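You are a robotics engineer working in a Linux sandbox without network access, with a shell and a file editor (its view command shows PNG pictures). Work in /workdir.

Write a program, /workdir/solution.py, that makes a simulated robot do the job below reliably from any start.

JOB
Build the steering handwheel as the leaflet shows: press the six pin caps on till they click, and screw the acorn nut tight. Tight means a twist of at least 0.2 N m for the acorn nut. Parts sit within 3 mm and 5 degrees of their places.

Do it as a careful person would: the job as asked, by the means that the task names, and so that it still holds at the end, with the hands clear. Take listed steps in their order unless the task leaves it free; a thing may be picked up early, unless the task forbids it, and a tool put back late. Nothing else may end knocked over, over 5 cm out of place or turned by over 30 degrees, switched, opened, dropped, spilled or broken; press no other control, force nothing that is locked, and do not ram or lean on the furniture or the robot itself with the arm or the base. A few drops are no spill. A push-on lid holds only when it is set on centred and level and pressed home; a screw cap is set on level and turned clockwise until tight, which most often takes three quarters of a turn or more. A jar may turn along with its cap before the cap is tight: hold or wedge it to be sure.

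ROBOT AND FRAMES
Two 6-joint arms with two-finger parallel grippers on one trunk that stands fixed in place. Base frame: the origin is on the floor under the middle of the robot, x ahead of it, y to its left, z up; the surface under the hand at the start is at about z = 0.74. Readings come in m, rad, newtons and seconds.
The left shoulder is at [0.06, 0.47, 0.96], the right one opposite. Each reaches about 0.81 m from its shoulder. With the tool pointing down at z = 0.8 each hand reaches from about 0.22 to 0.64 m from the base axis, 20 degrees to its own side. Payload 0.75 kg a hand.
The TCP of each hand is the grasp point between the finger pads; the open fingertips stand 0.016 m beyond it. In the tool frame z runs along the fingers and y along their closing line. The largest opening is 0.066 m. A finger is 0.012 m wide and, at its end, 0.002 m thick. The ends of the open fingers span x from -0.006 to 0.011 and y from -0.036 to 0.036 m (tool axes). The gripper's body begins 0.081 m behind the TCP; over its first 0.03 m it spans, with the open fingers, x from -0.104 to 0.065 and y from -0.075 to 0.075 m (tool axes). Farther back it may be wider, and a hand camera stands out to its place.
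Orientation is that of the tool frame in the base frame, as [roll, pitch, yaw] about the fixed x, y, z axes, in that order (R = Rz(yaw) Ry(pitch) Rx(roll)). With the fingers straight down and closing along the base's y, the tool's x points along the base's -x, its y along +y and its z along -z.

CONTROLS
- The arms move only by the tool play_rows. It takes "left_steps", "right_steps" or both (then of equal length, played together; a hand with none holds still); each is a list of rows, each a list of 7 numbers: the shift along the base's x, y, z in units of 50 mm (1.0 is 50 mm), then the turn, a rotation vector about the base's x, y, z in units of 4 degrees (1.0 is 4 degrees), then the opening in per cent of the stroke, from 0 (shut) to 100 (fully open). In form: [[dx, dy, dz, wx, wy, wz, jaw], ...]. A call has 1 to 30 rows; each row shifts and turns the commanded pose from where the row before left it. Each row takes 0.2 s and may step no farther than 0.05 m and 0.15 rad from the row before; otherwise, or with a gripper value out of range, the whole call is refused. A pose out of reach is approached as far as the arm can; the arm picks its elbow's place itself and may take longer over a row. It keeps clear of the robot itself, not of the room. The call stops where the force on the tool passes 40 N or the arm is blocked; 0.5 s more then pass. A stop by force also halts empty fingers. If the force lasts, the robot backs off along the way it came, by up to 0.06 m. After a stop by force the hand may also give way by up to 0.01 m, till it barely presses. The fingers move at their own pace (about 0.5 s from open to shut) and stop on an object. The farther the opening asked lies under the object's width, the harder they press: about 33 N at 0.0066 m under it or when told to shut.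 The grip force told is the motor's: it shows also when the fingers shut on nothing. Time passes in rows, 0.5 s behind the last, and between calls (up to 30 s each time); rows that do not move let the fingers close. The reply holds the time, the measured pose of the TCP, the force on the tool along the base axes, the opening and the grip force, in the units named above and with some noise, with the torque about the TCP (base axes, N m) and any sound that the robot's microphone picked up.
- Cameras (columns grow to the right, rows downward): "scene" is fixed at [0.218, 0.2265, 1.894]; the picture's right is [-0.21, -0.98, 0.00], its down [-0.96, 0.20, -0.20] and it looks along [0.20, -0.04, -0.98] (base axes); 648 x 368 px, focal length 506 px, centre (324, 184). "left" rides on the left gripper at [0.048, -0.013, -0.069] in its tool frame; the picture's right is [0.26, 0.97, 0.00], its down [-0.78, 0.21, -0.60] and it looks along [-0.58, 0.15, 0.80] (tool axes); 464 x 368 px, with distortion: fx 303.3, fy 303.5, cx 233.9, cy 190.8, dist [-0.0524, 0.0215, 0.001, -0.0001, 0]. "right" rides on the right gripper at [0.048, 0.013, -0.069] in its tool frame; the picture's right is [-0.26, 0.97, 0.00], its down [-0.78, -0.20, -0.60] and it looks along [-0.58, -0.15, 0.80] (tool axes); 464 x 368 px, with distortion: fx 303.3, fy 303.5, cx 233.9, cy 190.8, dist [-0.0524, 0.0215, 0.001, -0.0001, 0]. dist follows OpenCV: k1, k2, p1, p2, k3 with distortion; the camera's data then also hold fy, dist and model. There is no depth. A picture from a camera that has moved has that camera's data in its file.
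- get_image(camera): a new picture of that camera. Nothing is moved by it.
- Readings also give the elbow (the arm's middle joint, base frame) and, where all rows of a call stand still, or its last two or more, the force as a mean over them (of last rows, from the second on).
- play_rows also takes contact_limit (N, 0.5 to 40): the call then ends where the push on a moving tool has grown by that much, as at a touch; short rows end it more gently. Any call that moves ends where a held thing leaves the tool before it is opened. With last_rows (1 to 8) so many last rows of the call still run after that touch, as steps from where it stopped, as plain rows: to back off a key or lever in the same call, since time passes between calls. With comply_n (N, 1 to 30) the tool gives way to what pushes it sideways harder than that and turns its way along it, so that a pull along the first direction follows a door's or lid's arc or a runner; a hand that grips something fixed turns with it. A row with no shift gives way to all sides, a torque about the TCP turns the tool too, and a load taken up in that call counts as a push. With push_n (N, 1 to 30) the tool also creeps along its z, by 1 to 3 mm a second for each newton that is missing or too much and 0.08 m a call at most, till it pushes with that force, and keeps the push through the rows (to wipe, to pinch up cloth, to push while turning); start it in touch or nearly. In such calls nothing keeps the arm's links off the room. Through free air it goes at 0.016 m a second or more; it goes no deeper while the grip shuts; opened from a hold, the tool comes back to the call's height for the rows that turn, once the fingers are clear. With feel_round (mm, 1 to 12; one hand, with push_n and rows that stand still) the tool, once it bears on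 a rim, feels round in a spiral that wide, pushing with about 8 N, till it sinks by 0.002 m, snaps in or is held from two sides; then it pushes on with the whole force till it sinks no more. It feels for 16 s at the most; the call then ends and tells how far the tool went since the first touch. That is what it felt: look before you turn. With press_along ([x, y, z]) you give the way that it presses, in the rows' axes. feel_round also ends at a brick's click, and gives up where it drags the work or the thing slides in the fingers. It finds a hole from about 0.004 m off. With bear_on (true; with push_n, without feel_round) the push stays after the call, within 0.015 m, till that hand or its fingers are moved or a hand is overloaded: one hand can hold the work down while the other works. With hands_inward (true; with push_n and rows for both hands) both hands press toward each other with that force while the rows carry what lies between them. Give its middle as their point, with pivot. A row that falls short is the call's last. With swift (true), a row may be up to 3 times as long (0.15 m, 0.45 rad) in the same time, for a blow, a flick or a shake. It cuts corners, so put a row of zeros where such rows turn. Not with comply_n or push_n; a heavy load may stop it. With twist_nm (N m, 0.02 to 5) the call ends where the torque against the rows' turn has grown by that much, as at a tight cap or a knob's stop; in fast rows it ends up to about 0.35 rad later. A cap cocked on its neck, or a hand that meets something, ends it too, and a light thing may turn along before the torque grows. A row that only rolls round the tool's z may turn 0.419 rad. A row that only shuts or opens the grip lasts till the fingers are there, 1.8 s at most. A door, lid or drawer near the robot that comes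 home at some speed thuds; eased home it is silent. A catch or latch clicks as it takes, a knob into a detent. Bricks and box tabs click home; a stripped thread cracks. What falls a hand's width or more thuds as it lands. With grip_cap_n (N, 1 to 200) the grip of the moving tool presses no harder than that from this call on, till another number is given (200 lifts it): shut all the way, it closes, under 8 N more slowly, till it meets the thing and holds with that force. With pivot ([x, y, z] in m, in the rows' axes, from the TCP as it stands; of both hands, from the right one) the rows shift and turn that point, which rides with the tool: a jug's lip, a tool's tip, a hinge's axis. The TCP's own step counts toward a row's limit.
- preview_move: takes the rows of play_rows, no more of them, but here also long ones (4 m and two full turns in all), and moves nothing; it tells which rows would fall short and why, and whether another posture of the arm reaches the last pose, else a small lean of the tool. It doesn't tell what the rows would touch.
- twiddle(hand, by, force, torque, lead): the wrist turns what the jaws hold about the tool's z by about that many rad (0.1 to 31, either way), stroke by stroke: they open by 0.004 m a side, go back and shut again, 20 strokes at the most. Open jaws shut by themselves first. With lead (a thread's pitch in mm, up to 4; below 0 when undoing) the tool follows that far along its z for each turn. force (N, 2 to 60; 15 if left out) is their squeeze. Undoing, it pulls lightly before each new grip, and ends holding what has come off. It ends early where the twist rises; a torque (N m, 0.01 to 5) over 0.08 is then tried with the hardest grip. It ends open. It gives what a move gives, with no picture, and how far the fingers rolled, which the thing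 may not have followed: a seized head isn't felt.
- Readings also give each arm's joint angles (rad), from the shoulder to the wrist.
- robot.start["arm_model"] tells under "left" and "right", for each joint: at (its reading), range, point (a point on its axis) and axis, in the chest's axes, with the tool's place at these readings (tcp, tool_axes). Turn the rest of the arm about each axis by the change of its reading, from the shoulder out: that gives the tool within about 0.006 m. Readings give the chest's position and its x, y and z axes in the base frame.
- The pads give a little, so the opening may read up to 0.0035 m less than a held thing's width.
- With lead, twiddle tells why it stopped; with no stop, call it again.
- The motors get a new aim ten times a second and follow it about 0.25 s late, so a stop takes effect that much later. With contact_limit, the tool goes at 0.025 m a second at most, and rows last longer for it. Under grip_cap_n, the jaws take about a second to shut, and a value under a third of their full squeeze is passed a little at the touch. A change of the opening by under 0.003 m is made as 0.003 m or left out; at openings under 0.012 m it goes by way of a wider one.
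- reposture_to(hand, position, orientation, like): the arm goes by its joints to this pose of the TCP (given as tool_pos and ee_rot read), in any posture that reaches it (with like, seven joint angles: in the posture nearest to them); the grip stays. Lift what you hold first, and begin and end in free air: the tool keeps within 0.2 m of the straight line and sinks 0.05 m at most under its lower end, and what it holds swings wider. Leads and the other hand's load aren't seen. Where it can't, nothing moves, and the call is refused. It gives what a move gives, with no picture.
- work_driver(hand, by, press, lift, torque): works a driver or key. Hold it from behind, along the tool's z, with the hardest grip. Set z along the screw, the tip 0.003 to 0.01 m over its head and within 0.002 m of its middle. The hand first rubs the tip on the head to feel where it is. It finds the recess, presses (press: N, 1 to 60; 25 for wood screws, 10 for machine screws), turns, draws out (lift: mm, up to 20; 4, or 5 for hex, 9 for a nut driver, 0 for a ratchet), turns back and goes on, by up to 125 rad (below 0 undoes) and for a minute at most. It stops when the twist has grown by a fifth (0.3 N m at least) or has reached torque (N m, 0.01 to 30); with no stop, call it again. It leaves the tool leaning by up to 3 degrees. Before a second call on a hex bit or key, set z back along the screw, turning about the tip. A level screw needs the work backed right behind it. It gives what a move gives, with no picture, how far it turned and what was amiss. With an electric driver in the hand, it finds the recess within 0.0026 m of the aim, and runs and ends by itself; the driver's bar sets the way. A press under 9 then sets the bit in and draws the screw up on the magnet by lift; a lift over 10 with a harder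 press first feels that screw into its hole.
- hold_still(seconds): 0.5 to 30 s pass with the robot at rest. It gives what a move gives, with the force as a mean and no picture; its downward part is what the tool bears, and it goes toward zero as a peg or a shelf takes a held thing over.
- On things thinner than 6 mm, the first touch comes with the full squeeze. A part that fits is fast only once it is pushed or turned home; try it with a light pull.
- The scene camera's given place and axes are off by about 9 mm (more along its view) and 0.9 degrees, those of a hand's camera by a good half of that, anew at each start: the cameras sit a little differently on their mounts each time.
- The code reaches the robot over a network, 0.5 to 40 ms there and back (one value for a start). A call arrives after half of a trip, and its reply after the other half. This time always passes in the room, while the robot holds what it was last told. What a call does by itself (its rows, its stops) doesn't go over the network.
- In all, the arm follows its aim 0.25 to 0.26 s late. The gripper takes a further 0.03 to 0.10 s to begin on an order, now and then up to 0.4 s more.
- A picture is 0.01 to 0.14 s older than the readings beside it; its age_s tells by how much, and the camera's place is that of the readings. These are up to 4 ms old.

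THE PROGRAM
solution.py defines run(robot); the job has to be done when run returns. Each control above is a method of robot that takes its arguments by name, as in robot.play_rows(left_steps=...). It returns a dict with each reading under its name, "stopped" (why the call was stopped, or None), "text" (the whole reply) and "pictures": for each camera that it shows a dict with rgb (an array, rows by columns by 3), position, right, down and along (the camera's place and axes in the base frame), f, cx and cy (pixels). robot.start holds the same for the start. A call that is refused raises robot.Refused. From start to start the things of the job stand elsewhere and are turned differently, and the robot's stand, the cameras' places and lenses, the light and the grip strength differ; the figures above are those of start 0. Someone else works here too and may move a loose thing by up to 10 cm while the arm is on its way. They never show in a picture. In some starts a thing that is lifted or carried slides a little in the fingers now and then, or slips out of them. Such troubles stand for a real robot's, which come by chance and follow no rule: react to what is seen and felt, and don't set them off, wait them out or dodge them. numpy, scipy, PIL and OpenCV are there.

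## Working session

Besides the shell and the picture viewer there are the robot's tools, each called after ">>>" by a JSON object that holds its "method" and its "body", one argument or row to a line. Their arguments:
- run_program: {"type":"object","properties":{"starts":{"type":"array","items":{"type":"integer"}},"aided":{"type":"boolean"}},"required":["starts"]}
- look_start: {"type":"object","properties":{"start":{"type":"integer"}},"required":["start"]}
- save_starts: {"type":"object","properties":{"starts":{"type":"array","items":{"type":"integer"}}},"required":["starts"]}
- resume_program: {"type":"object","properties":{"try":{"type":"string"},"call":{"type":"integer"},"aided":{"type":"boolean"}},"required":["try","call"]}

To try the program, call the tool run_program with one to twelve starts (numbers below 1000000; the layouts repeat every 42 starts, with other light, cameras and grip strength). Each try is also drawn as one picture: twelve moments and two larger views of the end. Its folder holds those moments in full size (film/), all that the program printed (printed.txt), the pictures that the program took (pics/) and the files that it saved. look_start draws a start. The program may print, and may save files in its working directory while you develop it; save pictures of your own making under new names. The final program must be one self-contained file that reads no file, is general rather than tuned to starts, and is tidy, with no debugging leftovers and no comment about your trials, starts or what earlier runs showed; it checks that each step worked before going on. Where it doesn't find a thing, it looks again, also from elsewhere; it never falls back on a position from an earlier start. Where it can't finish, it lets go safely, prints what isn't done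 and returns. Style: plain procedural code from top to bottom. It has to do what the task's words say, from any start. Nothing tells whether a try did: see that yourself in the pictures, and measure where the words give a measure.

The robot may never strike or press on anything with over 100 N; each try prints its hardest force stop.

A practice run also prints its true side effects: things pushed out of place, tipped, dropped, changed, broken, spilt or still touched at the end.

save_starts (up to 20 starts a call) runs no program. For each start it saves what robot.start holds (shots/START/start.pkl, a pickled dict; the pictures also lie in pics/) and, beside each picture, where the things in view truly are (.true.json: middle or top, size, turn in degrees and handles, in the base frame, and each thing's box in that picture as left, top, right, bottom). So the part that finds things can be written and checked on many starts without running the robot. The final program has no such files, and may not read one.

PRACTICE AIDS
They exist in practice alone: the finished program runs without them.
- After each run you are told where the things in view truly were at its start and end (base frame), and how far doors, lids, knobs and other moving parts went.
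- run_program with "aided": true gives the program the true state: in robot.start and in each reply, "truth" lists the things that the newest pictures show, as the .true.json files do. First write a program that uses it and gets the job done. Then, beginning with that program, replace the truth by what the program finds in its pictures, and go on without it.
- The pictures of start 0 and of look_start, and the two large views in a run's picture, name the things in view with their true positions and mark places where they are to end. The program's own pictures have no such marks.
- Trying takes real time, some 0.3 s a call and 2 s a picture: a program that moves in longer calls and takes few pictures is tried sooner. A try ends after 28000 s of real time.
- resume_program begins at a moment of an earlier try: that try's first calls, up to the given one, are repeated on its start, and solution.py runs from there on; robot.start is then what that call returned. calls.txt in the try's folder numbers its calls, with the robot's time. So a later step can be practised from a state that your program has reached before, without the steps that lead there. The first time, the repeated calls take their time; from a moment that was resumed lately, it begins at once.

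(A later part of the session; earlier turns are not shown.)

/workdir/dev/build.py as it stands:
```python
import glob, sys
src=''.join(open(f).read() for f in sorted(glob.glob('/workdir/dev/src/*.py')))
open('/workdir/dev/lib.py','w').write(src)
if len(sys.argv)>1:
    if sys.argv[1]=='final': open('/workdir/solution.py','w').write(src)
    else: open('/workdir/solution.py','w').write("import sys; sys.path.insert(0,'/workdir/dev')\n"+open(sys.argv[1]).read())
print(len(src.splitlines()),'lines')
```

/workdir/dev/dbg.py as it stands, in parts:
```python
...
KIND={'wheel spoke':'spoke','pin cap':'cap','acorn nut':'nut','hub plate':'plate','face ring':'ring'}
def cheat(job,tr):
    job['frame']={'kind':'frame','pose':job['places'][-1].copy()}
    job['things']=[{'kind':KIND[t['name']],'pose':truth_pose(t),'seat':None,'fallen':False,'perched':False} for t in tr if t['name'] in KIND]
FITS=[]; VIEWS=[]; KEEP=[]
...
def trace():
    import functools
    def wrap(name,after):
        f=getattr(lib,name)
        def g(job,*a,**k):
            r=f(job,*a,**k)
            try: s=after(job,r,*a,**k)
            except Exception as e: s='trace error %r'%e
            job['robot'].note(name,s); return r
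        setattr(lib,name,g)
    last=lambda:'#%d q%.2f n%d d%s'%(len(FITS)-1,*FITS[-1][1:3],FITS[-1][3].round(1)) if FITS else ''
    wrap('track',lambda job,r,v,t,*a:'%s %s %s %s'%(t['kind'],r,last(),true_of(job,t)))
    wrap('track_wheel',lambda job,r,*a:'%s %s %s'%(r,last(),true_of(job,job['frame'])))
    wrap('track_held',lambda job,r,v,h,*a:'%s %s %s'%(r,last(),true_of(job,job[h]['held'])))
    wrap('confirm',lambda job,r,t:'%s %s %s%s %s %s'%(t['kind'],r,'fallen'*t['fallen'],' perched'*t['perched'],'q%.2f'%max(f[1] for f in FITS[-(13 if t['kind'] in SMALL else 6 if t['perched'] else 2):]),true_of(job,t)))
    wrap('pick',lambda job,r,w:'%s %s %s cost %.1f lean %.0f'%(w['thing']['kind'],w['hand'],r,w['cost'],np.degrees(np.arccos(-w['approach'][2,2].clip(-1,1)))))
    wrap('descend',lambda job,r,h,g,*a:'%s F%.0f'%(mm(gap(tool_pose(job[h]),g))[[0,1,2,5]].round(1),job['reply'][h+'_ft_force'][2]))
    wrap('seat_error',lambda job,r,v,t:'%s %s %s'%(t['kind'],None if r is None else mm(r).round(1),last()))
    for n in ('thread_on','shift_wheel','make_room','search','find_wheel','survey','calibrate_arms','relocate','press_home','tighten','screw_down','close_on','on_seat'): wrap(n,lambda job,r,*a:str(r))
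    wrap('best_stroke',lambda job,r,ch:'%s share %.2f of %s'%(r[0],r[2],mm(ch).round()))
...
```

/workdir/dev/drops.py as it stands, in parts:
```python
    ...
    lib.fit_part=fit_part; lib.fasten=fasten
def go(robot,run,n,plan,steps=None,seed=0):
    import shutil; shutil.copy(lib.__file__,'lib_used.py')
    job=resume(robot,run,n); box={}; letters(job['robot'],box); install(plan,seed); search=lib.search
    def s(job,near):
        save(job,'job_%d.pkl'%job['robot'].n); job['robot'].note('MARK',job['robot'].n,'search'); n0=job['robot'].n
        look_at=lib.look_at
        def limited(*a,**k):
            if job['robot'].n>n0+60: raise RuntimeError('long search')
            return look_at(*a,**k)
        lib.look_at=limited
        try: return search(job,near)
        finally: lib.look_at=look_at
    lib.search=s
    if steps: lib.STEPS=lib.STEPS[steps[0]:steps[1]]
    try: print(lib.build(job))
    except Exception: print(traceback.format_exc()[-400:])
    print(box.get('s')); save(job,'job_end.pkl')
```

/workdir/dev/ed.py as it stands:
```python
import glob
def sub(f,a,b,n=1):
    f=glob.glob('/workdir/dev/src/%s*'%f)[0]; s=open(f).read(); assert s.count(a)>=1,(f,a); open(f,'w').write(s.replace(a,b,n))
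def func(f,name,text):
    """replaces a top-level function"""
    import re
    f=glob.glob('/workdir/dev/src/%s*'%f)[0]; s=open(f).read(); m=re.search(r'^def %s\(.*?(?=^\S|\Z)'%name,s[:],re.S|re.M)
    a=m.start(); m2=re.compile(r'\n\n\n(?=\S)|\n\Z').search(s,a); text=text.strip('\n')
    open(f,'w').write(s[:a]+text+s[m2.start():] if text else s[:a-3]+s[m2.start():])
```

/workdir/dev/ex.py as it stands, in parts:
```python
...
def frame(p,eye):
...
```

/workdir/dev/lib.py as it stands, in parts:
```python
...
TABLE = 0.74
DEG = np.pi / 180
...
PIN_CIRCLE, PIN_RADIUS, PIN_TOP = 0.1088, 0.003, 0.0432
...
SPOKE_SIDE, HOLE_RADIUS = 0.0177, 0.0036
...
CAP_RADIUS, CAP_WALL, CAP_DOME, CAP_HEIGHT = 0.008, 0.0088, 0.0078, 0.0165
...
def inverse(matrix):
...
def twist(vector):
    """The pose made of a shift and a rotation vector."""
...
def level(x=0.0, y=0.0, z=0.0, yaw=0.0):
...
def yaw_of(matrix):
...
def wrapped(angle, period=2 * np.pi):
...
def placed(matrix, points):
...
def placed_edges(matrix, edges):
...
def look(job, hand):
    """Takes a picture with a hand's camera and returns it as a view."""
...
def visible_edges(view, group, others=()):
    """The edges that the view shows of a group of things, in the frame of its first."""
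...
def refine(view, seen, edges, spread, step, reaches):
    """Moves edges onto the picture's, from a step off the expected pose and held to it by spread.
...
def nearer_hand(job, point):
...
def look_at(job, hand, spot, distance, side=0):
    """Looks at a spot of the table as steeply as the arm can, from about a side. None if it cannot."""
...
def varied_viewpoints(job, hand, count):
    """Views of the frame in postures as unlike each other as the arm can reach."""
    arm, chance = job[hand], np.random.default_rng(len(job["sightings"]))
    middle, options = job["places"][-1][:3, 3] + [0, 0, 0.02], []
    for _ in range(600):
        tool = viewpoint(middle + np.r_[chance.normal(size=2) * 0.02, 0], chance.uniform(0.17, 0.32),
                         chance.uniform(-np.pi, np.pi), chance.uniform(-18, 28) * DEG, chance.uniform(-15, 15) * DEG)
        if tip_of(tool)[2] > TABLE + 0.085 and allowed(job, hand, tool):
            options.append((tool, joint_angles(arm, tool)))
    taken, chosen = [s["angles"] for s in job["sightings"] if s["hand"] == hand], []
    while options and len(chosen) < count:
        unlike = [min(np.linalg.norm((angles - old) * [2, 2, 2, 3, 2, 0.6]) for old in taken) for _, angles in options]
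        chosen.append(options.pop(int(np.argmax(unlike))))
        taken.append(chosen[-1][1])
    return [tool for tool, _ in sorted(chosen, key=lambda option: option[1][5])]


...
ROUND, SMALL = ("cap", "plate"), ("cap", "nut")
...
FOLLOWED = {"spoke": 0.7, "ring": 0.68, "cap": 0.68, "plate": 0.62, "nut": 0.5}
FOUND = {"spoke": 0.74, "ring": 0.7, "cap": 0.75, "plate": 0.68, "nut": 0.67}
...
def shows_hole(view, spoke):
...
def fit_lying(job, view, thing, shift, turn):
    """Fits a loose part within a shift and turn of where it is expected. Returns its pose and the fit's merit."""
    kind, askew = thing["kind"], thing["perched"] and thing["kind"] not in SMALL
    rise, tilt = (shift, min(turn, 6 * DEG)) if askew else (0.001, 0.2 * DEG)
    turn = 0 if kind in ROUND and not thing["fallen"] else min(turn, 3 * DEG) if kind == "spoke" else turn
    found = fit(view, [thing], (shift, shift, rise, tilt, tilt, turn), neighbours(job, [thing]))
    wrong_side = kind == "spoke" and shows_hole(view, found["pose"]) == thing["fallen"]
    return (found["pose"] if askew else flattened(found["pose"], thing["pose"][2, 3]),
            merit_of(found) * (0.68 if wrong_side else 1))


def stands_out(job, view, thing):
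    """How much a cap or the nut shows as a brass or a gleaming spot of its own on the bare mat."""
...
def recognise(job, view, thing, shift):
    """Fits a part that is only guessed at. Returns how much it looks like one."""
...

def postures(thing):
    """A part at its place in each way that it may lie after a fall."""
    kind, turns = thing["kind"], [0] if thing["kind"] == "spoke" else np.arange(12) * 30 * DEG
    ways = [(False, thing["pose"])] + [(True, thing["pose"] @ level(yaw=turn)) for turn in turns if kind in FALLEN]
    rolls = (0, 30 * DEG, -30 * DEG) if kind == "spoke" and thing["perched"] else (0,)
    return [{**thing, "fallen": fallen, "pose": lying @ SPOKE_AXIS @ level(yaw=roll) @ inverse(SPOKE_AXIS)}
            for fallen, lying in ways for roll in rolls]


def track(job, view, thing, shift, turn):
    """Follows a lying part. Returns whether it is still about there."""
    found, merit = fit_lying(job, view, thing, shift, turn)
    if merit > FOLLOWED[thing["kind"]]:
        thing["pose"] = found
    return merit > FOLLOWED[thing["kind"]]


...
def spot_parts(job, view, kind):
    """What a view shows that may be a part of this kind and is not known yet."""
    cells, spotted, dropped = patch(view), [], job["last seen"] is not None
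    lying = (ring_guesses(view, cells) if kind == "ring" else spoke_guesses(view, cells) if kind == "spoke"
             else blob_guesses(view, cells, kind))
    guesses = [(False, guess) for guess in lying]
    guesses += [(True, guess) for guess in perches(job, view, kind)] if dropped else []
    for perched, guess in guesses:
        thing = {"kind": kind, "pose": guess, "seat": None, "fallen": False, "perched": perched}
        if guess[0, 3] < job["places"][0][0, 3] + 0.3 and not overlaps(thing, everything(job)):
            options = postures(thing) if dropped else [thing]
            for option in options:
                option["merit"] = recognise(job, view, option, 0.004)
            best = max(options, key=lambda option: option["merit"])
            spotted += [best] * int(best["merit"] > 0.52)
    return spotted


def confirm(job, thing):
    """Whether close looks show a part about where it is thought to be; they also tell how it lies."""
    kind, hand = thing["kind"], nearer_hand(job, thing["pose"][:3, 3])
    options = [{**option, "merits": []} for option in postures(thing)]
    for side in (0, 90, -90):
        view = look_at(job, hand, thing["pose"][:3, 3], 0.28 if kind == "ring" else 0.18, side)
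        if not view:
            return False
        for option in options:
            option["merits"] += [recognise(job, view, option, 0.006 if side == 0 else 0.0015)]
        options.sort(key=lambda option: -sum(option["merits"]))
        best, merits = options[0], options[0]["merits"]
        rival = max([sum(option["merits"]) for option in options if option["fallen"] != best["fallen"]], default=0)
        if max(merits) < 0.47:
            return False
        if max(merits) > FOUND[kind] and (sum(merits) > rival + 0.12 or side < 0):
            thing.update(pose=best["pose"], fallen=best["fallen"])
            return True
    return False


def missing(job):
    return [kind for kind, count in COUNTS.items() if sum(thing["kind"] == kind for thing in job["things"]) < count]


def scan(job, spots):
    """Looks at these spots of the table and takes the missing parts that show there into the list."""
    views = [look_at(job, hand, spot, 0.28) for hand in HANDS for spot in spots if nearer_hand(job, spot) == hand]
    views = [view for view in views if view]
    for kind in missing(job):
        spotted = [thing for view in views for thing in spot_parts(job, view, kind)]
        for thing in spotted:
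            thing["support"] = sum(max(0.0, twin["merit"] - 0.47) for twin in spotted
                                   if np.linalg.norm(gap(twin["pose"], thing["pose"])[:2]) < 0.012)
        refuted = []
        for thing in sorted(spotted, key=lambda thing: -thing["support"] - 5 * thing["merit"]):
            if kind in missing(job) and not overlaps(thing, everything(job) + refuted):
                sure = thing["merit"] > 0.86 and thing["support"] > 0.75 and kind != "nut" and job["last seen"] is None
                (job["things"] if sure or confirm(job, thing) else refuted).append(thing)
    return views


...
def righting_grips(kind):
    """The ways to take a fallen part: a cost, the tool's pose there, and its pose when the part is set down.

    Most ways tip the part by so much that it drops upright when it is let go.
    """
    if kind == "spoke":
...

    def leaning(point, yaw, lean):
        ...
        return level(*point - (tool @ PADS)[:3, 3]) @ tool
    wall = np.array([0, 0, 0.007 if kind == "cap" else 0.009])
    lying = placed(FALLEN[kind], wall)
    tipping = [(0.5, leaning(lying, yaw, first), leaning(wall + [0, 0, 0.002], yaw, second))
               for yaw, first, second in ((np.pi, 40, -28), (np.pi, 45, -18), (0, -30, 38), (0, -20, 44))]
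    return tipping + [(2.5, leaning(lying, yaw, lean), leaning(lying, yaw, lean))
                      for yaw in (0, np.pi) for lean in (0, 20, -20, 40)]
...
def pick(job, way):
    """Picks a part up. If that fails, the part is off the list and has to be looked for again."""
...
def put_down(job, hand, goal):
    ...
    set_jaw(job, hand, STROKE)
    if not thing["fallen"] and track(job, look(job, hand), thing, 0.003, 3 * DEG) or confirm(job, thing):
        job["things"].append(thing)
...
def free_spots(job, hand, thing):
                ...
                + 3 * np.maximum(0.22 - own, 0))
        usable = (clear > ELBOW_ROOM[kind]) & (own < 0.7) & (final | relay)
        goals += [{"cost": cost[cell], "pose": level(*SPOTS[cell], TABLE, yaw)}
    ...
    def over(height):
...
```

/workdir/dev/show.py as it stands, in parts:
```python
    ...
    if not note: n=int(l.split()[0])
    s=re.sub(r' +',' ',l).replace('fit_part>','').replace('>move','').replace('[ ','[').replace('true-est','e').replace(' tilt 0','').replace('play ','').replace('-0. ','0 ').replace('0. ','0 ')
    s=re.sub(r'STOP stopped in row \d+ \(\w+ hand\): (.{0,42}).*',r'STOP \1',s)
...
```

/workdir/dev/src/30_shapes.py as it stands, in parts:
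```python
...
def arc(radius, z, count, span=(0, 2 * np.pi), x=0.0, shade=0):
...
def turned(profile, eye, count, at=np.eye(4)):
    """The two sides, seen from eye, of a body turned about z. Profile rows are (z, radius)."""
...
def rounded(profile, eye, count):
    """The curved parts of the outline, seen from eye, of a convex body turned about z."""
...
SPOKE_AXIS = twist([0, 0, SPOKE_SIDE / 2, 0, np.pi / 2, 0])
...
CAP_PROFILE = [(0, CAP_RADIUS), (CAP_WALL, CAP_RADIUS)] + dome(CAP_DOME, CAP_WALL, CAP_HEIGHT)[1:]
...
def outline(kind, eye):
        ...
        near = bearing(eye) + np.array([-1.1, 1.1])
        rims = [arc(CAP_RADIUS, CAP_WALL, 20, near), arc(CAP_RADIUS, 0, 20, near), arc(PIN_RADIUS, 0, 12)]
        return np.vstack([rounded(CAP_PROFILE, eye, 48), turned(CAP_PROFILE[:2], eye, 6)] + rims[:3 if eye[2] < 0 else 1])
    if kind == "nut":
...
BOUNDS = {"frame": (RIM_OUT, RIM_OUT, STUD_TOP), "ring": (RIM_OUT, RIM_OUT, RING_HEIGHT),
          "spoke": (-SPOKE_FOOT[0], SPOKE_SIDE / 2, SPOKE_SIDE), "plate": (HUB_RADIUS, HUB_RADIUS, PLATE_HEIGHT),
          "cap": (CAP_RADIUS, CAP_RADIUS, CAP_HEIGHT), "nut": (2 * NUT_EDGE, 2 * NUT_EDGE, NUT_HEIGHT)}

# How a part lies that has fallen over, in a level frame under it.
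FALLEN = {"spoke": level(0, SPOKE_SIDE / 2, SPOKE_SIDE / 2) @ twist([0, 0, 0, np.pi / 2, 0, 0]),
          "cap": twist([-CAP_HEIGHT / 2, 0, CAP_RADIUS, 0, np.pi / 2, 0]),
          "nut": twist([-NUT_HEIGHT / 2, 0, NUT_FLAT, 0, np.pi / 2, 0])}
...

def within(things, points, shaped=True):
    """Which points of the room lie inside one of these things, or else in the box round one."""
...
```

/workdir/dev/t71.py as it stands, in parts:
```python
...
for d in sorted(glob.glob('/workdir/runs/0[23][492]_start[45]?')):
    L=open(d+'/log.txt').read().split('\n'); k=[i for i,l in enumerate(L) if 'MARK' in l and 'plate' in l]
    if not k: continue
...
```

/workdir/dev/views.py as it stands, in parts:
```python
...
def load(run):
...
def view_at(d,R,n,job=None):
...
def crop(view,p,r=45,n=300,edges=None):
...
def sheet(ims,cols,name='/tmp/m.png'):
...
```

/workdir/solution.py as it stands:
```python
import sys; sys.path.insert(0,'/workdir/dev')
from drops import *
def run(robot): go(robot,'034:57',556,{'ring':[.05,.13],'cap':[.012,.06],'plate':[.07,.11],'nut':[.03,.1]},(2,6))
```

```bash
cd /workdir; python dev/show.py 036:57 570 2900 q | grep "DROP\|confirm\|pick\|search\|fit_part\|STOP\|HEARD\|make_room F" | cut -c1-110 | sed 's/ cost / /; s/confirm/cf/; s/fit_part/FP/' | awk '{ if ($0!=l) print; l=$0 }' | head -150
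```

```text
 pick ring left True 0.5 lean 0
 DROP ring call 575 at ([0.378, 0.003, 0.779], 5) r=53
 FP ring False
 MARK 580 search
 cf ring True perched q0.83 e [1 -1 0] yaw -1 tilt 5
 search True
 pick ring left True 0.6 lean 0
 DROP ring call 606 at ([0.383, 0.009, 0.778], 5) r=59
 FP ring False
 MARK 611 search
 cf ring True perched q0.85 e [2 -1 0] yaw -1 tilt 5
 search True
 pick ring left True 0.5 lean 0
 FP ring True
 pick cap left True 0.5 lean 0
 DROP cap call 689 at ([0.292, 0.095, 0.748], 144) r=180
 FP cap False
 MARK 694 search
 cf cap True q0.80 e [2 -2 0] yaw -0 tilt 144
 search True
 pick cap left False 0.1 lean 0
 MARK 713 search
 cf cap True q0.85 e [3 -5 0] yaw -0 tilt 144
 search True
 pick cap left False 0.2 lean 0
 MARK 726 search
 cf cap False fallen perched q0.95 e [85 -147 0] yaw 0
 cf cap True q0.84 e [2 -2 0] yaw -0 tilt 144
 search True
 pick cap left True 0.3 lean 0
 pick cap left True 0.6 lean 0
777 1056s l set_jaw p[297 62 830] F[1 -2 -2] w22.7 HEARD thud
 DROP cap call 779 at ([0.266, 0.065, 0.748], 87) r=166
 FP cap False
 MARK 784 search
 cf cap True fallen q0.79 e [2 -1 0] yaw -0 tilt 87
 search True
 pick cap left False 0.9 lean 20
 MARK 800 search
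 cf cap True fallen q0.78 e [2 -2 0] yaw 0 tilt 87
 search True
 pick cap left False 0.8 lean 20
 MARK 815 search
 cf cap True fallen q0.88 e [2 -1 0] yaw 0 tilt 87
 search True
 pick cap left False 0.8 lean 20
 MARK 830 search
 cf cap True fallen q0.79 e [2 -2 0] yaw -0 tilt 87
 search True
 pick cap left False 0.8 lean 30
 MARK 845 search
 cf cap True fallen q0.81 e [2 0 0] yaw -0 tilt 87
 search True
 pick cap left True 6.7 lean 0
 cf cap True fallen q0.89 e [3 -1 0] yaw -0 tilt 87
 pick cap left True 2.8 lean 0
 cf cap True fallen q0.88 e [3 -1 0] yaw -0 tilt 87
 pick cap left True 2.8 lean 0
 cf cap True fallen q0.87 e [2 -1 0] yaw 0 tilt 87
 pick cap left True 2.8 lean 20
 cf cap True fallen q0.82 e [6 -2 0] yaw 0 tilt 87
 pick cap left False 0.9 lean 20
 MARK 962 search
 cf cap True fallen q0.79 e [2 -1 0] yaw 0 tilt 87
 search True
 pick cap left True 2.6 lean 0
 cf cap True fallen q0.82 e [2 -1 0] yaw 0 tilt 87
 pick cap left True 2.7 lean 0
 cf cap True fallen q0.86 e [2 -1 0] yaw -0 tilt 87
 pick cap left True 2.8 lean 0
 cf cap True fallen q0.82 e [3 -1 0] yaw -0 tilt 87
 pick cap left True 0.7 lean 40
 cf cap True q0.91 e [3 -1 0] yaw -0
 pick cap left True 0.5 lean 0
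 FP cap True
1110 1624s l press_home>push p[288 -1 804] F[3 -6 27] w6.4 HEARD snap
 pick cap left True 0.4 lean 0
 FP cap True
1159 1668s l press_home>push p[391 23 805] F[4 -2 16] w4.5 HEARD snap
 pick cap left True 0.4 lean 0
 FP cap True
1219 1733s l press_home>push p[319 31 804] F[0 0 18] w5.8 HEARD snap
 pick cap left True 0.4 lean 0
 FP cap True
1260 1772s l press_home>push p[240 -41 803] F[1 -2 17] w5.8 HEARD snap
 pick cap left False 0.4 lean 0
 FP cap False
 MARK 1291 search
 cf cap True fallen q0.84 e [2 -2 0] yaw -0 tilt 144
 search True
 pick cap left False 2.7 lean 20
 MARK 1306 search
 cf cap True fallen q0.75 e [3 -5 0] yaw -0 tilt 144
 search True
 pick cap left False 2.7 lean 0
 MARK 1323 search
 cf cap True q0.81 e [3 -4 0] yaw 0 tilt 144
 search True
 pick cap left True 0.6 lean 0
 FP cap False
 pick cap left False 0.6 lean 0
 FP cap False
 MARK 1371 search
 cf cap True fallen q0.88 e [2 -2 0] yaw -0 tilt 144
 search True
 pick cap left False 2.9 lean 20
 MARK 1386 search
 cf cap True fallen q0.81 e [2 -1 0] yaw -0 tilt 144
 search True
 pick cap left False 2.9 lean 0
 MARK 1401 search
 cf cap True fallen q0.88 e [2 -2 0] yaw -0 tilt 144
 search True
 pick cap left False 2.8 lean 40
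 MARK 1419 search
 cf cap True q0.82 e [3 -4 0] yaw 0 tilt 144
 search True
 pick cap left True 0.6 lean 0
 FP cap False
 pick cap left False 0.5 lean 0
 FP cap False
 MARK 1468 search
 cf cap True fallen q0.88 e [2 -2 0] yaw -0 tilt 144
 search True
 pick cap left False 2.9 lean 20
 MARK 1483 search
 cf cap True fallen q0.88 e [3 -2 0] yaw -0 tilt 144
 search True
 pick cap left False 2.7 lean 40
 MARK 1501 search
 cf cap True fallen q0.88 e [2 -2 0] yaw 0 tilt 144
 search True
 pick cap left False 2.8 lean 20
 MARK 1516 search
 cf cap True fallen q0.82 e [3 -2 0] yaw -0 tilt 144
 search True
 pick cap left False 2.9 lean 40
 MARK 1534 search
 cf cap True fallen q0.90 e [3 -2 0] yaw -0 tilt 144
 search True
 pick cap left False 2.8 lean 40
 MARK 1552 search
 cf cap True fallen q0.76 e [3 -1 0] yaw 0 tilt 144
 search True
 pick cap left False 2.8 lean 40
 MARK 1565 search
 cf cap True fallen q0.89 e [3 -2 0] yaw -0 tilt 144
 search True
 pick cap left False 2.7 lean 40
 MARK 1583 search
```

```bash
cd /workdir; python dev/show.py 036:57 699 713 | cut -c1-120; echo ...; python dev/show.py 036:57 790 815 | cut -c1-120; echo ...;  python dev/show.py 036:57 1600 2900 q | grep "DROP\|confirm\|pick\|fit_part\|STOP\|HEARD\|make_room F" | cut -c1-110 | sed 's/ cost / /; s/confirm/cf/; s/fit_part/FP/' | tail -42
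```

```text
699 885s r look_at>travel p[231 -72 928] F[1 3 0] w65.9
701 886s r look_at>travel p[338 -69 935] F[-2 -3 0] w65.9
703 905s r look_at>park>travel p[301 -423 1006] F[2 0 1] w65.9
704 908s l look_at>travel p[277 118 833] F[2 -2 -1] w65.9
706 910s l look_at>travel p[276 118 838] F[2 -2 -1] w65.9
707 914s l look_at>travel p[268 77 842] F[1 -3 -2] w65.9
 confirm cap True q0.80 e [2 -2 0] yaw -0 tilt 144
 search True
709 918s l close_on>travel p[294 93 830] F[1 0 2] w65.9
710 918s l close_on>travel p[294 93 822] F[0 0 0] w65.9
 track cap False #233 q0.66 n53 d[0.3 -0.5 -0.1 0 0 0 ] e [2 -2 0] yaw -0 tilt 144
 close_on False
712 920s l pick>let_go>set_jaw p[294 93 821] F[0 0 1] w65.9
713 921s l pick>let_go p[294 93 881] F[0 0 -2] w65.9
 pick cap left False cost 0.1 lean 0
 relocate True
 MARK 713 search
...
790 1083s l look_at>park>travel p[308 422 997] F[2 -1 0] w65.9
791 1086s r look_at>travel p[229 -72 931] F[2 4 0] w65.9
793 1108s r look_at>park>travel p[302 -425 1003] F[1 0 0] w65.9
794 1112s l look_at>travel p[250 87 832] F[2 -2 0] w65.9
 confirm cap True fallen q0.79 e [2 -1 0] yaw -0 tilt 87
 search True
796 1118s l close_on>travel p[291 79 826] F[1 -4 -1] w65.9
797 1119s l close_on>travel p[286 80 817] F[0 0 1] w65.9
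 track cap False #988 q0.57 n43 d[7.2 -0.1 0.3 0 0 -3. ] e [2 -1 0] yaw -0 tilt 87
 close_on False
799 1120s l pick>let_go>set_jaw p[286 80 816] F[-1 0 0] w65.9
800 1122s l pick>let_go p[293 90 876] F[0 0 -2] w65.9
 pick cap left False cost 0.9 lean 20
 relocate True
 MARK 800 search
801 1126s l look_at>travel p[240 111 938] F[1 -3 0] w65.9
803 1129s l look_at>travel p[269 192 939] F[2 -2 1] w65.9
805 1134s l look_at>park>travel p[308 421 996] F[2 0 0] w65.9
806 1137s r look_at>travel p[229 -72 930] F[1 4 0] w65.9
808 1160s r look_at>park>travel p[302 -424 1001] F[2 1 0] w65.9
809 1164s l look_at>travel p[252 86 831] F[2 -4 -1] w65.9
 confirm cap True fallen q0.78 e [2 -2 0] yaw 0 tilt 87
 search True
811 1172s l close_on>travel p[288 81 830] F[2 -2 -2] w65.9
812 1172s l close_on>travel p[286 82 816] F[0 0 0] w65.9
 track cap False #1184 q0.51 n41 d[0.9 -0.5 -0.3 0 0 -2.2] e [2 -2 0] yaw 0 tilt 87
 close_on False
814 1174s l pick>let_go>set_jaw p[286 82 816] F[0 0 2] w65.9
815 1175s l pick>let_go p[296 87 875] F[0 0 -2] w65.9
 pick cap left False cost 0.8 lean 20
 relocate True
 MARK 815 search
...
 cf cap True q0.89 e [3 -2 0] yaw -0
 pick cap left True 0.5 lean 0
 FP cap True
2525 4922s l press_home>push p[271 -4 804] F[1 -3 15] w5.8 HEARD snap
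 pick plate right True 0.3 lean 0
 DROP plate call 2546 at ([0.342, -0.148, 0.786], 20) r=76
 FP plate False
 cf plate True perched q0.89 e [0 -3 1] yaw -0 tilt 20
 pick plate right True 0.2 lean 0
 pick plate right True 0.4 lean 0
 DROP plate call 2594 at ([0.361, -0.236, 0.765], 26) r=164
 FP plate False
 cf plate True perched q0.90 e [-2 -3 0] yaw -0 tilt 26
2617 5034s r pick p[361 -240 804] F[0 0 -2] w0.0 STOP the held thing left the tool; the commande
 pick plate right False 0.2 lean 0
 cf plate True q0.90 e [-1 -2 0] yaw -0
 pick plate right True 0.2 lean 0
 pick plate right True 0.4 lean 0
 FP plate True
 pick nut right True 0.3 lean 0
 DROP nut call 2701 at ([0.341, -0.106, 0.783], 0) r=35
 FP nut False
 cf nut False fallen perched q0.46 e [57 19 -4] yaw -15
 cf nut False fallen perched q0.55 e [115 30 -4] yaw -22
 cf nut False fallen perched q0.46 e [7 -82 0] yaw 29
 cf nut True perched q0.88 e [1 -2 0] yaw -1
 pick nut right True 0.2 lean 0
 pick nut right True 0.4 lean 0
 DROP nut call 2764 at ([0.355, -0.136, 0.753], 124) r=64
 FP nut False
 cf nut False fallen perched q0.39 e [21 -109 -30] yaw 22 tilt 124
 cf nut False fallen perched q0.48 e [129 2 -34] yaw 13 tilt 124
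 cf nut False fallen perched q0.51 e [83 -48 -26] yaw -11 tilt 124
 cf nut False fallen perched q0.31 e [-44 -33 -24] yaw -24 tilt 124
 cf nut False fallen perched q0.51 e [42 -76 -30] yaw 27 tilt 124
 cf nut False fallen perched q0.48 no truth
 cf nut False fallen q0.51 no truth
 cf nut False fallen perched q0.37 e [-18 -109 -24] yaw -12 tilt 124
 cf nut False fallen perched q0.31 e [-35 -39 -26] yaw -7 tilt 124
 cf nut False perched q0.45 e [50 -33 -30] yaw 5 tilt 124
 cf nut False fallen q0.40 no truth
 cf nut False fallen q0.44 no truth
```

```bash
cd /workdir/dev; cat > t73.py <<'E'
from views import *
d,R=load('036:57'); R=[R[0]]*557+R[1:]; ims=[]
L=[l for l in open(d+'/log.txt') if ' get_ ' in l]
def near(n): return next(int(l.split()[0]) for l in L if int(l.split()[0])>=n)
for n,kind,tilt in [(705,'cap',144),(708,'cap',144),(711,'cap',144),(1300,'cap',144),(1304,'cap',144),(795,'cap',87),(798,'cap',87),(813,'cap',87),(828,'cap',87),(843,'cap',87),(2770,'nut',124),(2772,'nut',124),(2774,'nut',124),(2781,'nut',124),(2768,'nut',124)]:
    n=near(n); job,v=view_at(d,R,n); t=[t for t in R[n][1]['truth'] if KIND.get(t['name'])==kind and abs(t['tilt']-tilt)<5]
    if t: ims.append(crop(v,np.array(t[0]['centre'])-[.002,-.002,0],r=45,n=220)); cv2.putText(ims[-1],str(n),(3,15),0,.5,(0,255,255))
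sheet(ims,5); print(t)
E
python t73.py
```

```text
[{'name': 'acorn nut', 'centre': [0.355, -0.136, 0.753], 'size': [0.026, 0.03, 0.026], 'yaw': 101.0, 'tilt': 124, 'foot_top_z': [0.73, 0.776]}]
```

View /tmp/m.png

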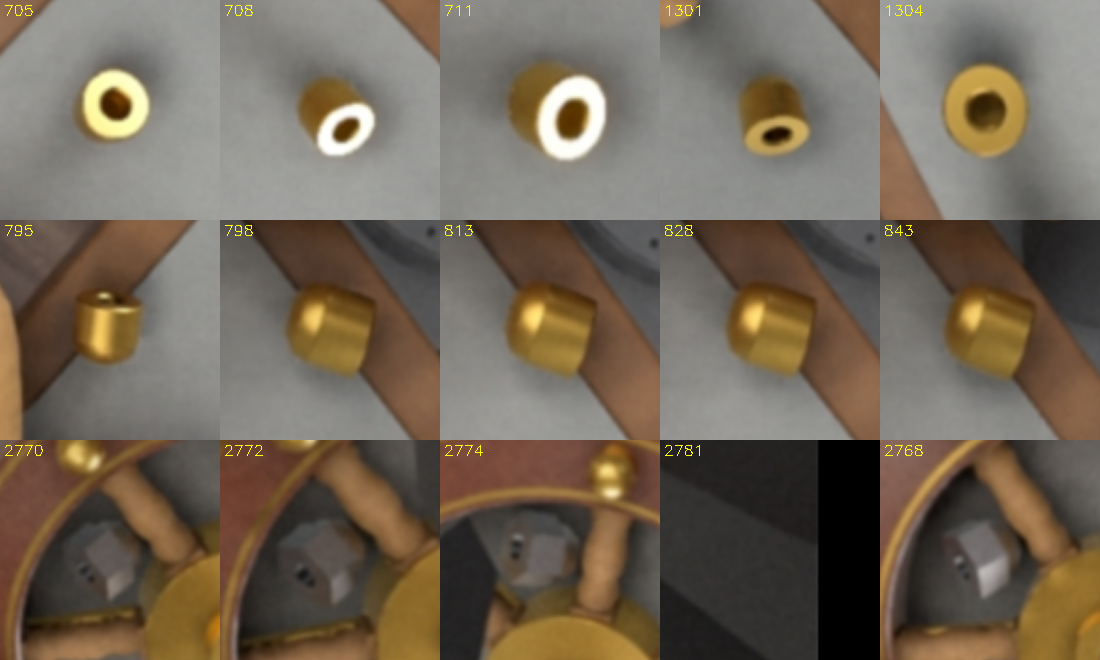

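```bash
cd /workdir/dev; python - <<'E'
from ed import *
import re
s=open('src/30_shapes.py').read()
a=s.index('# How a part lies that has fallen over'); b=s.index('def within(')
s=s[:a]+'''# The angles, in degrees, by which a part may have fallen over.
FALLS = {"spoke": (90,), "cap": (90, 115, 140, 165), "nut": (90, 124), "plate": (), "ring": ()}


def body_pose(thing):
    """A thing's own frame. One that has "fallen" is turned about its middle, and its pose stays level."""
    if not thing.get("fallen"):
        return thing["pose"]
    middle, axis = BOUNDS[thing["kind"]][2] / 2, np.eye(3)[0 if thing["kind"] == "spoke" else 1]
    return thing["pose"] @ twist([0, 0, middle, *axis * thing["fallen"] * DEG]) @ level(z=-middle)


'''+s[b:]
s=s.replace('''        rims = [arc(CAP_RADIUS, CAP_WALL, 20, near), arc(CAP_RADIUS, 0, 20, near), arc(PIN_RADIUS, 0, 12)]
        return np.vstack([rounded(CAP_PROFILE, eye, 48), turned(CAP_PROFILE[:2], eye, 6)] + rims[:3 if eye[2] < 0 else 1])''',
'''        rims = ([arc(CAP_RADIUS, CAP_WALL, 20, near)] if eye[2] > 0
                else [arc(CAP_RADIUS, 0, 20, near), arc(HOLE_RADIUS, 0, 16)])
        return np.vstack([rounded(CAP_PROFILE, eye, 48), turned(CAP_PROFILE[:2], eye, 6)] + rims)''')
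open('src/30_shapes.py','w').write(s)
func('57','postures','''def postures(thing):
    """A part at its place in each way that it may lie after a fall."""
    kind, turns = thing["kind"], [0] if thing["kind"] == "spoke" else np.arange(12) * 30 * DEG
    ways = [(0, thing["pose"])] + [(fall, thing["pose"] @ level(yaw=turn)) for fall in FALLS[kind] for turn in turns]
    rolls = (0, 30 * DEG, -30 * DEG) if kind == "spoke" and thing["perched"] else (0,)
    return [{**thing, "fallen": fall, "pose": lying @ SPOKE_AXIS @ level(yaw=roll) @ inverse(SPOKE_AXIS)}
            for fall, lying in ways for roll in rolls]
''')
sub('57','shows_hole(view, found["pose"]) == thing["fallen"]','shows_hole(view, found["pose"]) == bool(thing["fallen"])')
sub('60','"fallen": False, "perched": perched','"fallen": 0, "perched": perched')
sub('70','''    wall = np.array([0, 0, 0.007 if kind == "cap" else 0.009])
    lying = placed(FALLEN[kind], wall)
    tipping = [(0.5, leaning(lying, yaw, first), leaning(wall + [0, 0, 0.002], yaw, second))''','''    middle = np.array([0, 0, BOUNDS[kind][2] / 2])
    tipping = [(0.5, leaning(middle, yaw, first), leaning(middle + [0, 0, 0.001], yaw, second))''')
sub('70','''    return tipping + [(2.5, leaning(lying, yaw, lean), leaning(lying, yaw, lean))''','''    return tipping + [(2.5, leaning(middle, yaw, lean), leaning(middle, yaw, lean))''')
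E
python build.py; cat > t74.py <<'E'
from views import *
import time
d,R=load('036:57'); R=[R[0]]*557+R[1:]; ims=[]
L=[l for l in open(d+'/log.txt') if ' get_ ' in l]
def near(n): return next(int(l.split()[0]) for l in L if int(l.split()[0])>=n)
for n,kind,tilt in [(697,'cap',144),(705,'cap',144),(708,'cap',144),(711,'cap',144),(1300,'cap',144),(1304,'cap',144),(787,'cap',87),(795,'cap',87),(798,'cap',87),(813,'cap',87),(1080,'cap',0),(1075,'cap',0),(668,'cap',0),(666,'cap',0)]:
    n=near(n); job,v=view_at(d,R,n); t=[t for t in R[n][1]['truth'] if KIND.get(t['name'])==kind and abs(t['tilt']-tilt)<5 and t['centre'][2]<.75]
    if not t: continue
    t=min(t,key=lambda t:np.linalg.norm(t['centre'][:2]-v['tool'][:2,3])); job['things']=[x for x in job['things'] if np.linalg.norm(x['pose'][:2,3]-t['centre'][:2])>.015]
    th={'kind':kind,'pose':level(*np.array(t['centre'][:2])-[.002,-.002],TABLE),'seat':None,'fallen':0,'perched':False}; t0=time.time()
    O=postures(th)
    for o in O: o['m']=fit_lying(job,v,o,.004,20*DEG); o['pose'],o['m']=o['m']
    up=O[0]['m']; so=stands_out(job,v,O[0]); O.sort(key=lambda o:-o['m'])
    print(n,t['tilt'],t['yaw'],'%.0fs'%(time.time()-t0),'up %.2f so %.2f/%.2f'%(up,so,stands_out(job,v,O[0])),' '.join('%d@%.0f:%.2f'%(o['fallen'],yaw_of(o['pose'])/DEG,o['m']) for o in O[:6]))
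E
python t74.py
```

```text
2103 lines
697 144 -139.0 6s up 0.69 so 0.78/1.00 140@-77:0.96 140@-76:0.96 140@-75:0.96 140@-79:0.94 140@-82:0.93 140@59:0.82
705 144 -139.0 6s up 0.84 so 1.00/1.00 140@-80:0.95 140@-76:0.93 140@-73:0.91 0@0:0.84 165@44:0.82 165@4:0.79
708 144 -139.0 6s up 0.71 so 1.00/1.00 140@-78:0.93 140@-75:0.93 140@-74:0.92 140@-74:0.91 140@-74:0.91 140@-73:0.83
711 144 -139.0 6s up 0.69 so 1.00/1.00 140@-76:0.92 140@-69:0.84 140@-74:0.82 140@-71:0.82 140@-75:0.81 140@-81:0.70
1301 144 -173.0 6s up 0.61 so 1.00/1.00 140@-110:0.93 140@-107:0.91 140@-115:0.88 140@-106:0.88 140@-115:0.86 140@-104:0.84
1304 144 -173.0 5s up 0.61 so 1.00/1.00 140@-115:1.00 140@-114:1.00 140@-122:0.99 140@-105:0.96 140@-143:0.80 140@-87:0.80
787 87 -140.0 6s up 0.76 so 0.83/0.83 165@-84:0.77 0@-0:0.76 90@170:0.76 90@171:0.76 90@42:0.75 90@-53:0.75
795 87 -140.0 6s up 0.64 so 0.92/0.94 90@-59:0.83 90@121:0.81 90@-53:0.79 90@-53:0.77 90@37:0.75 90@40:0.74
798 87 -140.0 5s up 0.83 so 1.00/1.00 0@0:0.83 90@-57:0.81 90@-56:0.80 90@-56:0.79 90@124:0.78 90@123:0.76
813 87 -140.0 6s up 0.78 so 0.97/1.00 90@-57:0.85 90@-57:0.83 90@-57:0.82 0@0:0.78 90@123:0.77 90@123:0.76
1087 0 -165.0 0s up 0.00 so 0.00/0.00 0@0:0.00 90@0:0.00 90@30:0.00 90@60:0.00 90@90:0.00 90@120:0.00
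1075 0 -19.0 5s up 1.00 so 1.00/1.00 0@0:1.00 165@69:0.78 165@78:0.76 90@4:0.76 165@-154:0.76 90@4:0.75
672 0 -165.0 0s up 0.00 so 0.00/0.00 0@0:0.00 90@0:0.00 90@30:0.00 90@60:0.00 90@90:0.00 90@120:0.00
672 0 -165.0 0s up 0.00 so 0.00/0.00 0@0:0.00 90@0:0.00 90@30:0.00 90@60:0.00 90@90:0.00 90@120:0.00
```

```bash
cd /workdir/dev; cat > t75.py <<'E'
from views import *
d,R=load('036:57'); R=[R[0]]*557+R[1:]; ims=[]
L=[l for l in open(d+'/log.txt') if ' get_ ' in l]
def near(n): return next(int(l.split()[0]) for l in L if int(l.split()[0])>=n)
for n in (795,798,843,900):
    n=near(n); job,v=view_at(d,R,n); t=[t for t in R[n][1]['truth'] if KIND.get(t['name'])=='cap' and abs(t['tilt']-87)<5][0]
    job['things']=[x for x in job['things'] if np.linalg.norm(x['pose'][:2,3]-t['centre'][:2])>.015]
    th={'kind':'cap','pose':level(*np.array(t['centre'][:2])-[.002,-.002],TABLE),'seat':None,'fallen':0,'perched':False}
    O=[o for o in postures(th) if o['fallen']<100]
    for o in O: o['pose'],o['m']=fit_lying(job,v,o,.004,20*DEG)
    u=O[0]; O=sorted(O[1:],key=lambda o:-o['m']); a=O[0]; b=next(o for o in O if abs(wrapped(yaw_of(o['pose'])-yaw_of(a['pose'])))>2.5)
    for o in (a,b,u):
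        e=visible_edges(v,[o]); ms=refine(v,inverse(v['pose'])@o['pose'],e,np.full(6,1e-7),np.zeros(6),(2,))[2]; e=placed_edges(o['pose'],e)
        ims.append(crop(v,o['pose'][:3,3]+[0,0,.008],r=32,n=240,edges=[(e[ms<.7],(0,255,0)),(e[(ms>=.7)&(ms<1.5)],(0,255,255)),(e[ms>=1.5],(255,0,255))]))
        cv2.putText(ims[-1],'%d %d@%.0f %.2f %.2f'%(n,o['fallen'],yaw_of(o['pose'])/DEG,o['m'],np.mean(1/(1+(ms/.5)**2))),(3,15),0,.5,(0,255,255))
sheet(ims,6)
E
python t75.py
```

```text
(no output)
```

View /tmp/m.png

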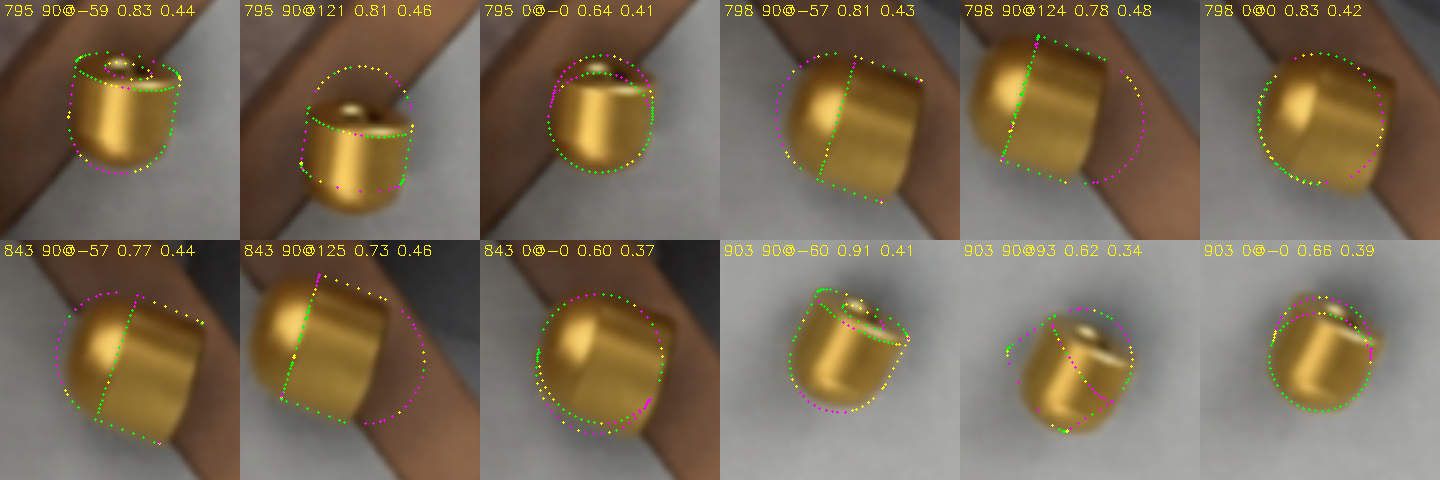

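```bash
cd /workdir/dev; python - <<'E'
from ed import *
sub('30','''        rims = ([arc(CAP_RADIUS, CAP_WALL, 20, near)] if eye[2] > 0
                else [arc(CAP_RADIUS, 0, 20, near), arc(HOLE_RADIUS, 0, 16)])
''','''        rise = eye[2] / np.linalg.norm(eye)
        rims = ([arc(CAP_RADIUS, CAP_WALL, 20, near)] * int(rise > 0) + [arc(CAP_RADIUS, 0, 20, near)] * int(rise < 0.35)
                + [arc(HOLE_RADIUS, 0, 16)] * int(rise < -0.3))
''')
sub('60','''            options = postures(thing) if dropped else [thing]
''','''            options = postures(thing) if dropped and kind not in SMALL else [thing]
''')
sub('60','''int(best["merit"] > 0.52)''','''int(best["merit"] > (0.42 if dropped and kind in SMALL else 0.52))''')
sub('60','''max(0.0, twin["merit"] - 0.47)''','''max(0.0, twin["merit"] - 0.47)''')
func('60','confirm','''def confirm(job, thing):
    """Whether close looks show a part about where it is thought to be; they also tell how it lies."""
    kind, hand, options = thing["kind"], nearer_hand(job, thing["pose"][:3, 3]), []
    for side in (0, 90, -90):
        view = look_at(job, hand, thing["pose"][:3, 3], 0.28 if kind == "ring" else 0.18, side)
        if not view:
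            return False
        if not options:
            centred = {**thing, "fallen": thing["fallen"] * (kind not in SMALL)}
            merit = recognise(job, view, centred, 0.006)
            doubtful = job["last seen"] is not None and 0.3 < merit < (0.92 if kind in SMALL else 1.01)
            options = [{**option, "merits": []} for option in (postures(centred) if doubtful else [centred])]
        for option in options:
            option["merits"] += [recognise(job, view, option, 0.0015)]
        best, *options = sorted(options, key=lambda option: -sum(option["merits"]))[:16]
        rivals = [sum(option["merits"]) for option in options if body_pose(option)[:3, 2] @ body_pose(best)[:3, 2] < 0.8]
        if max(best["merits"]) < 0.47:
            return False
        if max(best["merits"]) > FOUND[kind] and (sum(best["merits"]) > max(rivals, default=0) + 0.12 or side < 0):
            thing.update(pose=best["pose"], fallen=best["fallen"])
            return True
        options.append(best)
    return False
''')
func('57','track','''def track(job, view, thing, shift, turn):
    """Follows a lying part. Returns whether it is still about there."""
    found, merit = fit_lying(job, view, thing, shift, turn)
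    there = merit > FOLLOWED[thing["kind"]] - 0.1 * bool(thing["fallen"])
    thing["pose"] = found if there else thing["pose"]
    return there
''')
sub('70','''    if not thing["fallen"] and track(job, look(job, hand), thing, 0.003, 3 * DEG) or confirm(job, thing):''',
'''    sure = not thing["fallen"] and not job["setbacks"] and track(job, look(job, hand), thing, 0.003, 3 * DEG)
    if sure or confirm(job, thing):''')
sub('75','''        usable = (clear''','''        if thing["fallen"]:
            cost += 20 * np.maximum(0.08 - clear, 0) + 5 * np.abs(own - 0.4)
        usable = (clear''')
sub('75','''(own < 0.7) & (final | relay)''','''(own < 0.7) & (final | relay | bool(thing["fallen"]))''')
E
python build.py; python - <<'E'
s=open('t74.py').read()
s=s.replace("    O=postures(th)","    recognise(job,v,th,.006); O=postures(th)").replace("o['m']=fit_lying(job,v,o,.004,20*DEG)","o['m']=fit_lying(job,v,o,.0015,20*DEG)").replace(",(1080,'cap',0),(1075,'cap',0),(668,'cap',0),(666,'cap',0)",",(843,'cap',87),(900,'cap',87),(1075,'cap',0)")
s=s.replace("O[:6]","[O[0]]+[o for o in O if body_pose(o)[:3,2]@body_pose(O[0])[:3,2]<.8][:3]")
open('t74.py','w').write(s)
E
python t74.py
```

```text
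2111 lines
697 144 -139.0 6s up 0.66 so 0.73/1.00 140@-75:0.96 90@-128:0.82 140@55:0.79 140@73:0.79
705 144 -139.0 6s up 0.84 so 1.00/1.00 140@-75:0.93 0@0:0.84 165@20:0.81 165@1:0.80
708 144 -139.0 6s up 0.72 so 1.00/1.00 140@-77:0.97 90@-99:0.81 90@-106:0.78 90@-106:0.77
711 144 -139.0 6s up 0.66 so 1.00/1.00 140@-79:0.84 90@28:0.70 90@29:0.70 0@-0:0.66
1301 144 -173.0 6s up 0.60 so 1.00/1.00 140@-110:0.97 90@-122:0.82 90@-29:0.82 90@-118:0.82
1304 144 -173.0 6s up 0.61 so 1.00/1.00 140@-121:1.00 90@-98:0.66 0@-0:0.61 90@99:0.56
787 87 -140.0 6s up 0.72 so 0.83/0.83 90@172:0.78 90@-52:0.75 90@-52:0.75 140@-65:0.75
795 87 -140.0 6s up 0.65 so 0.92/0.92 90@-59:0.83 90@38:0.74 90@173:0.74 90@173:0.73
798 87 -140.0 6s up 0.83 so 1.00/1.00 0@0:0.83 90@-59:0.80 90@-57:0.77 165@-156:0.70
813 87 -140.0 6s up 0.78 so 0.97/0.97 0@0:0.78 90@-56:0.76 90@-57:0.76 90@-55:0.75
843 87 -140.0 6s up 0.61 so 0.94/0.94 90@-55:0.71 115@48:0.70 165@-130:0.69 115@29:0.69
903 87 -143.0 7s up 0.65 so 1.00/1.00 90@-60:0.94 140@-134:0.76 90@-151:0.74 165@-63:0.74
1075 0 -19.0 6s up 1.00 so 1.00/1.00 0@0:1.00 165@-159:0.78 165@63:0.78 90@3:0.76
```

```bash
cd /workdir/dev; python - <<'E'
from ed import *
sub('60','''job["last seen"] is not None and 0.3 < merit < (0.92 if kind in SMALL else 1.01)''','''job["last seen"] is not None and merit > 0.3 and (merit < 0.92 or kind not in SMALL)''')
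s=open('drops.py').read()
s=s.replace("def go(robot,run,n,plan,steps=None,seed=0):","def go(robot,run,n,plan,steps=None,seed=0,limit=500):").replace("    lib.search=s\n","""    lib.search=s; pick=lib.pick
    def p(job,way):
        if job['robot'].n>n+limit or (not any(plan.values()) and box.get('s','').endswith('+')): raise RuntimeError('enough')
        return pick(job,way)
    lib.pick=p
""").replace("traceback.format_exc()[-400:]","traceback.format_exc()[-(25 if 'RuntimeE' in traceback.format_exc() else 400):]")
open('drops.py','w').write(s)
s=open('dbg.py').read()
s=s.replace("'fallen'*t['fallen']","'fallen%d'%t['fallen']*bool(t['fallen'])").replace("'fallen':False","'fallen':0")
open('dbg.py','w').write(s)
E
cat > p18.py <<'E'
from drops import *
def run(robot): go(robot,'034:54',MARK,{'cap':[.012,.06,.03,.045]},(3,4))
E
M=$(grep "MARK.*cap" ../runs/034_start54/log.txt | head -1 | awk '{print $2}'); sed -i "s/MARK/$M/" p18.py; echo $M; python build.py p18.py
```

```text
500
2111 lines
```

>>> {"method": "resume_program", "body": {
  "try": "034_start54",
  "call": 500,
  "aided": true
}}

```text
start 54: the program ran to its end; ended at 1717 s after 524 calls; force stops 8, the hardest at 53 N; side effects: none; picture: runs/037_start54/film.png
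truly, at the start (base frame, m): wheel frame middle [0.475, -0.18, 0.767], turned -90.0 degrees; wheel spoke middle [0.347, -0.549, 0.749], turned -93.0 degrees; wheel spoke middle [0.295, -0.594, 0.749], turned 92.0 degrees; wheel spoke middle [0.413, -0.431, 0.749], turned 105.0 degrees; wheel spoke middle [0.478, -0.527, 0.749], turned -89.0 degrees; wheel spoke middle [0.55, -0.527, 0.749], turned -95.0 degrees; wheel spoke middle [0.601, -0.51, 0.749], turned -88.0 degrees; face ring middle [0.49, 0.155, 0.758], turned -90.0 degrees; hub plate middle [0.309, -0.368, 0.748], turned -90.0 degrees; pin cap middle [0.304, 0.288, 0.748], turned -17.0 degrees; pin cap middle [0.316, 0.229, 0.748], turned -12.0 degrees; pin cap middle [0.285, -0.111, 0.748], turned 81.0 degrees; pin cap middle [0.474, 0.364, 0.748], turned -61.0 degrees; pin cap middle [0.396, 0.347, 0.748], turned -36.0 degrees; pin cap middle [0.367, -0.006, 0.748], turned -136.0 degrees; acorn nut middle [0.643, -0.117, 0.753], turned 9.0 degrees
truly, at the end (base frame, m): wheel frame middle [0.385, -0.157, 0.767], turned -57.0 degrees; wheel spoke middle [0.44, -0.243, 0.757], turned -57.0 degrees; wheel spoke middle [0.284, -0.163, 0.757], turned -177.0 degrees; wheel spoke middle [0.486, -0.152, 0.757], turned 3.0 degrees; wheel spoke middle [0.43, -0.067, 0.757], turned 63.0 degrees; wheel spoke middle [0.339, -0.248, 0.757], turned -117.0 degrees; face ring middle [0.384, -0.157, 0.77], turned -57.0 degrees; hub plate middle [0.421, -0.643, 0.748], turned -95.0 degrees; pin cap middle [0.32, 0.168, 0.748], turned 169.0 degrees; pin cap middle [0.34, 0.282, 0.748], turned -123.0 degrees; pin cap middle [0.45, -0.444, 0.748], turned 166.0 degrees; pin cap middle [0.474, 0.364, 0.748], turned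 -61.0 degrees; pin cap middle [0.396, 0.347, 0.748], turned -36.0 degrees; acorn nut middle [0.42, -0.545, 0.753], turned -112.0 degrees; ring rest middle [0.491, 0.156, 0.747], turned -90.0 degrees
DROP cap call 518 at ([0.279, -0.244, 0.782], 0) r=125
DROP cap call 573 at ([0.329, -0.299, 0.748], 87) r=141
DROP cap call 756 at ([0.35, 0.006, 0.748], 87) r=163
DROP cap call 821 at ([0.315, 0.0, 0.748], 87) r=170
^^^
RuntimeError: enough

C!C!C!C!
```

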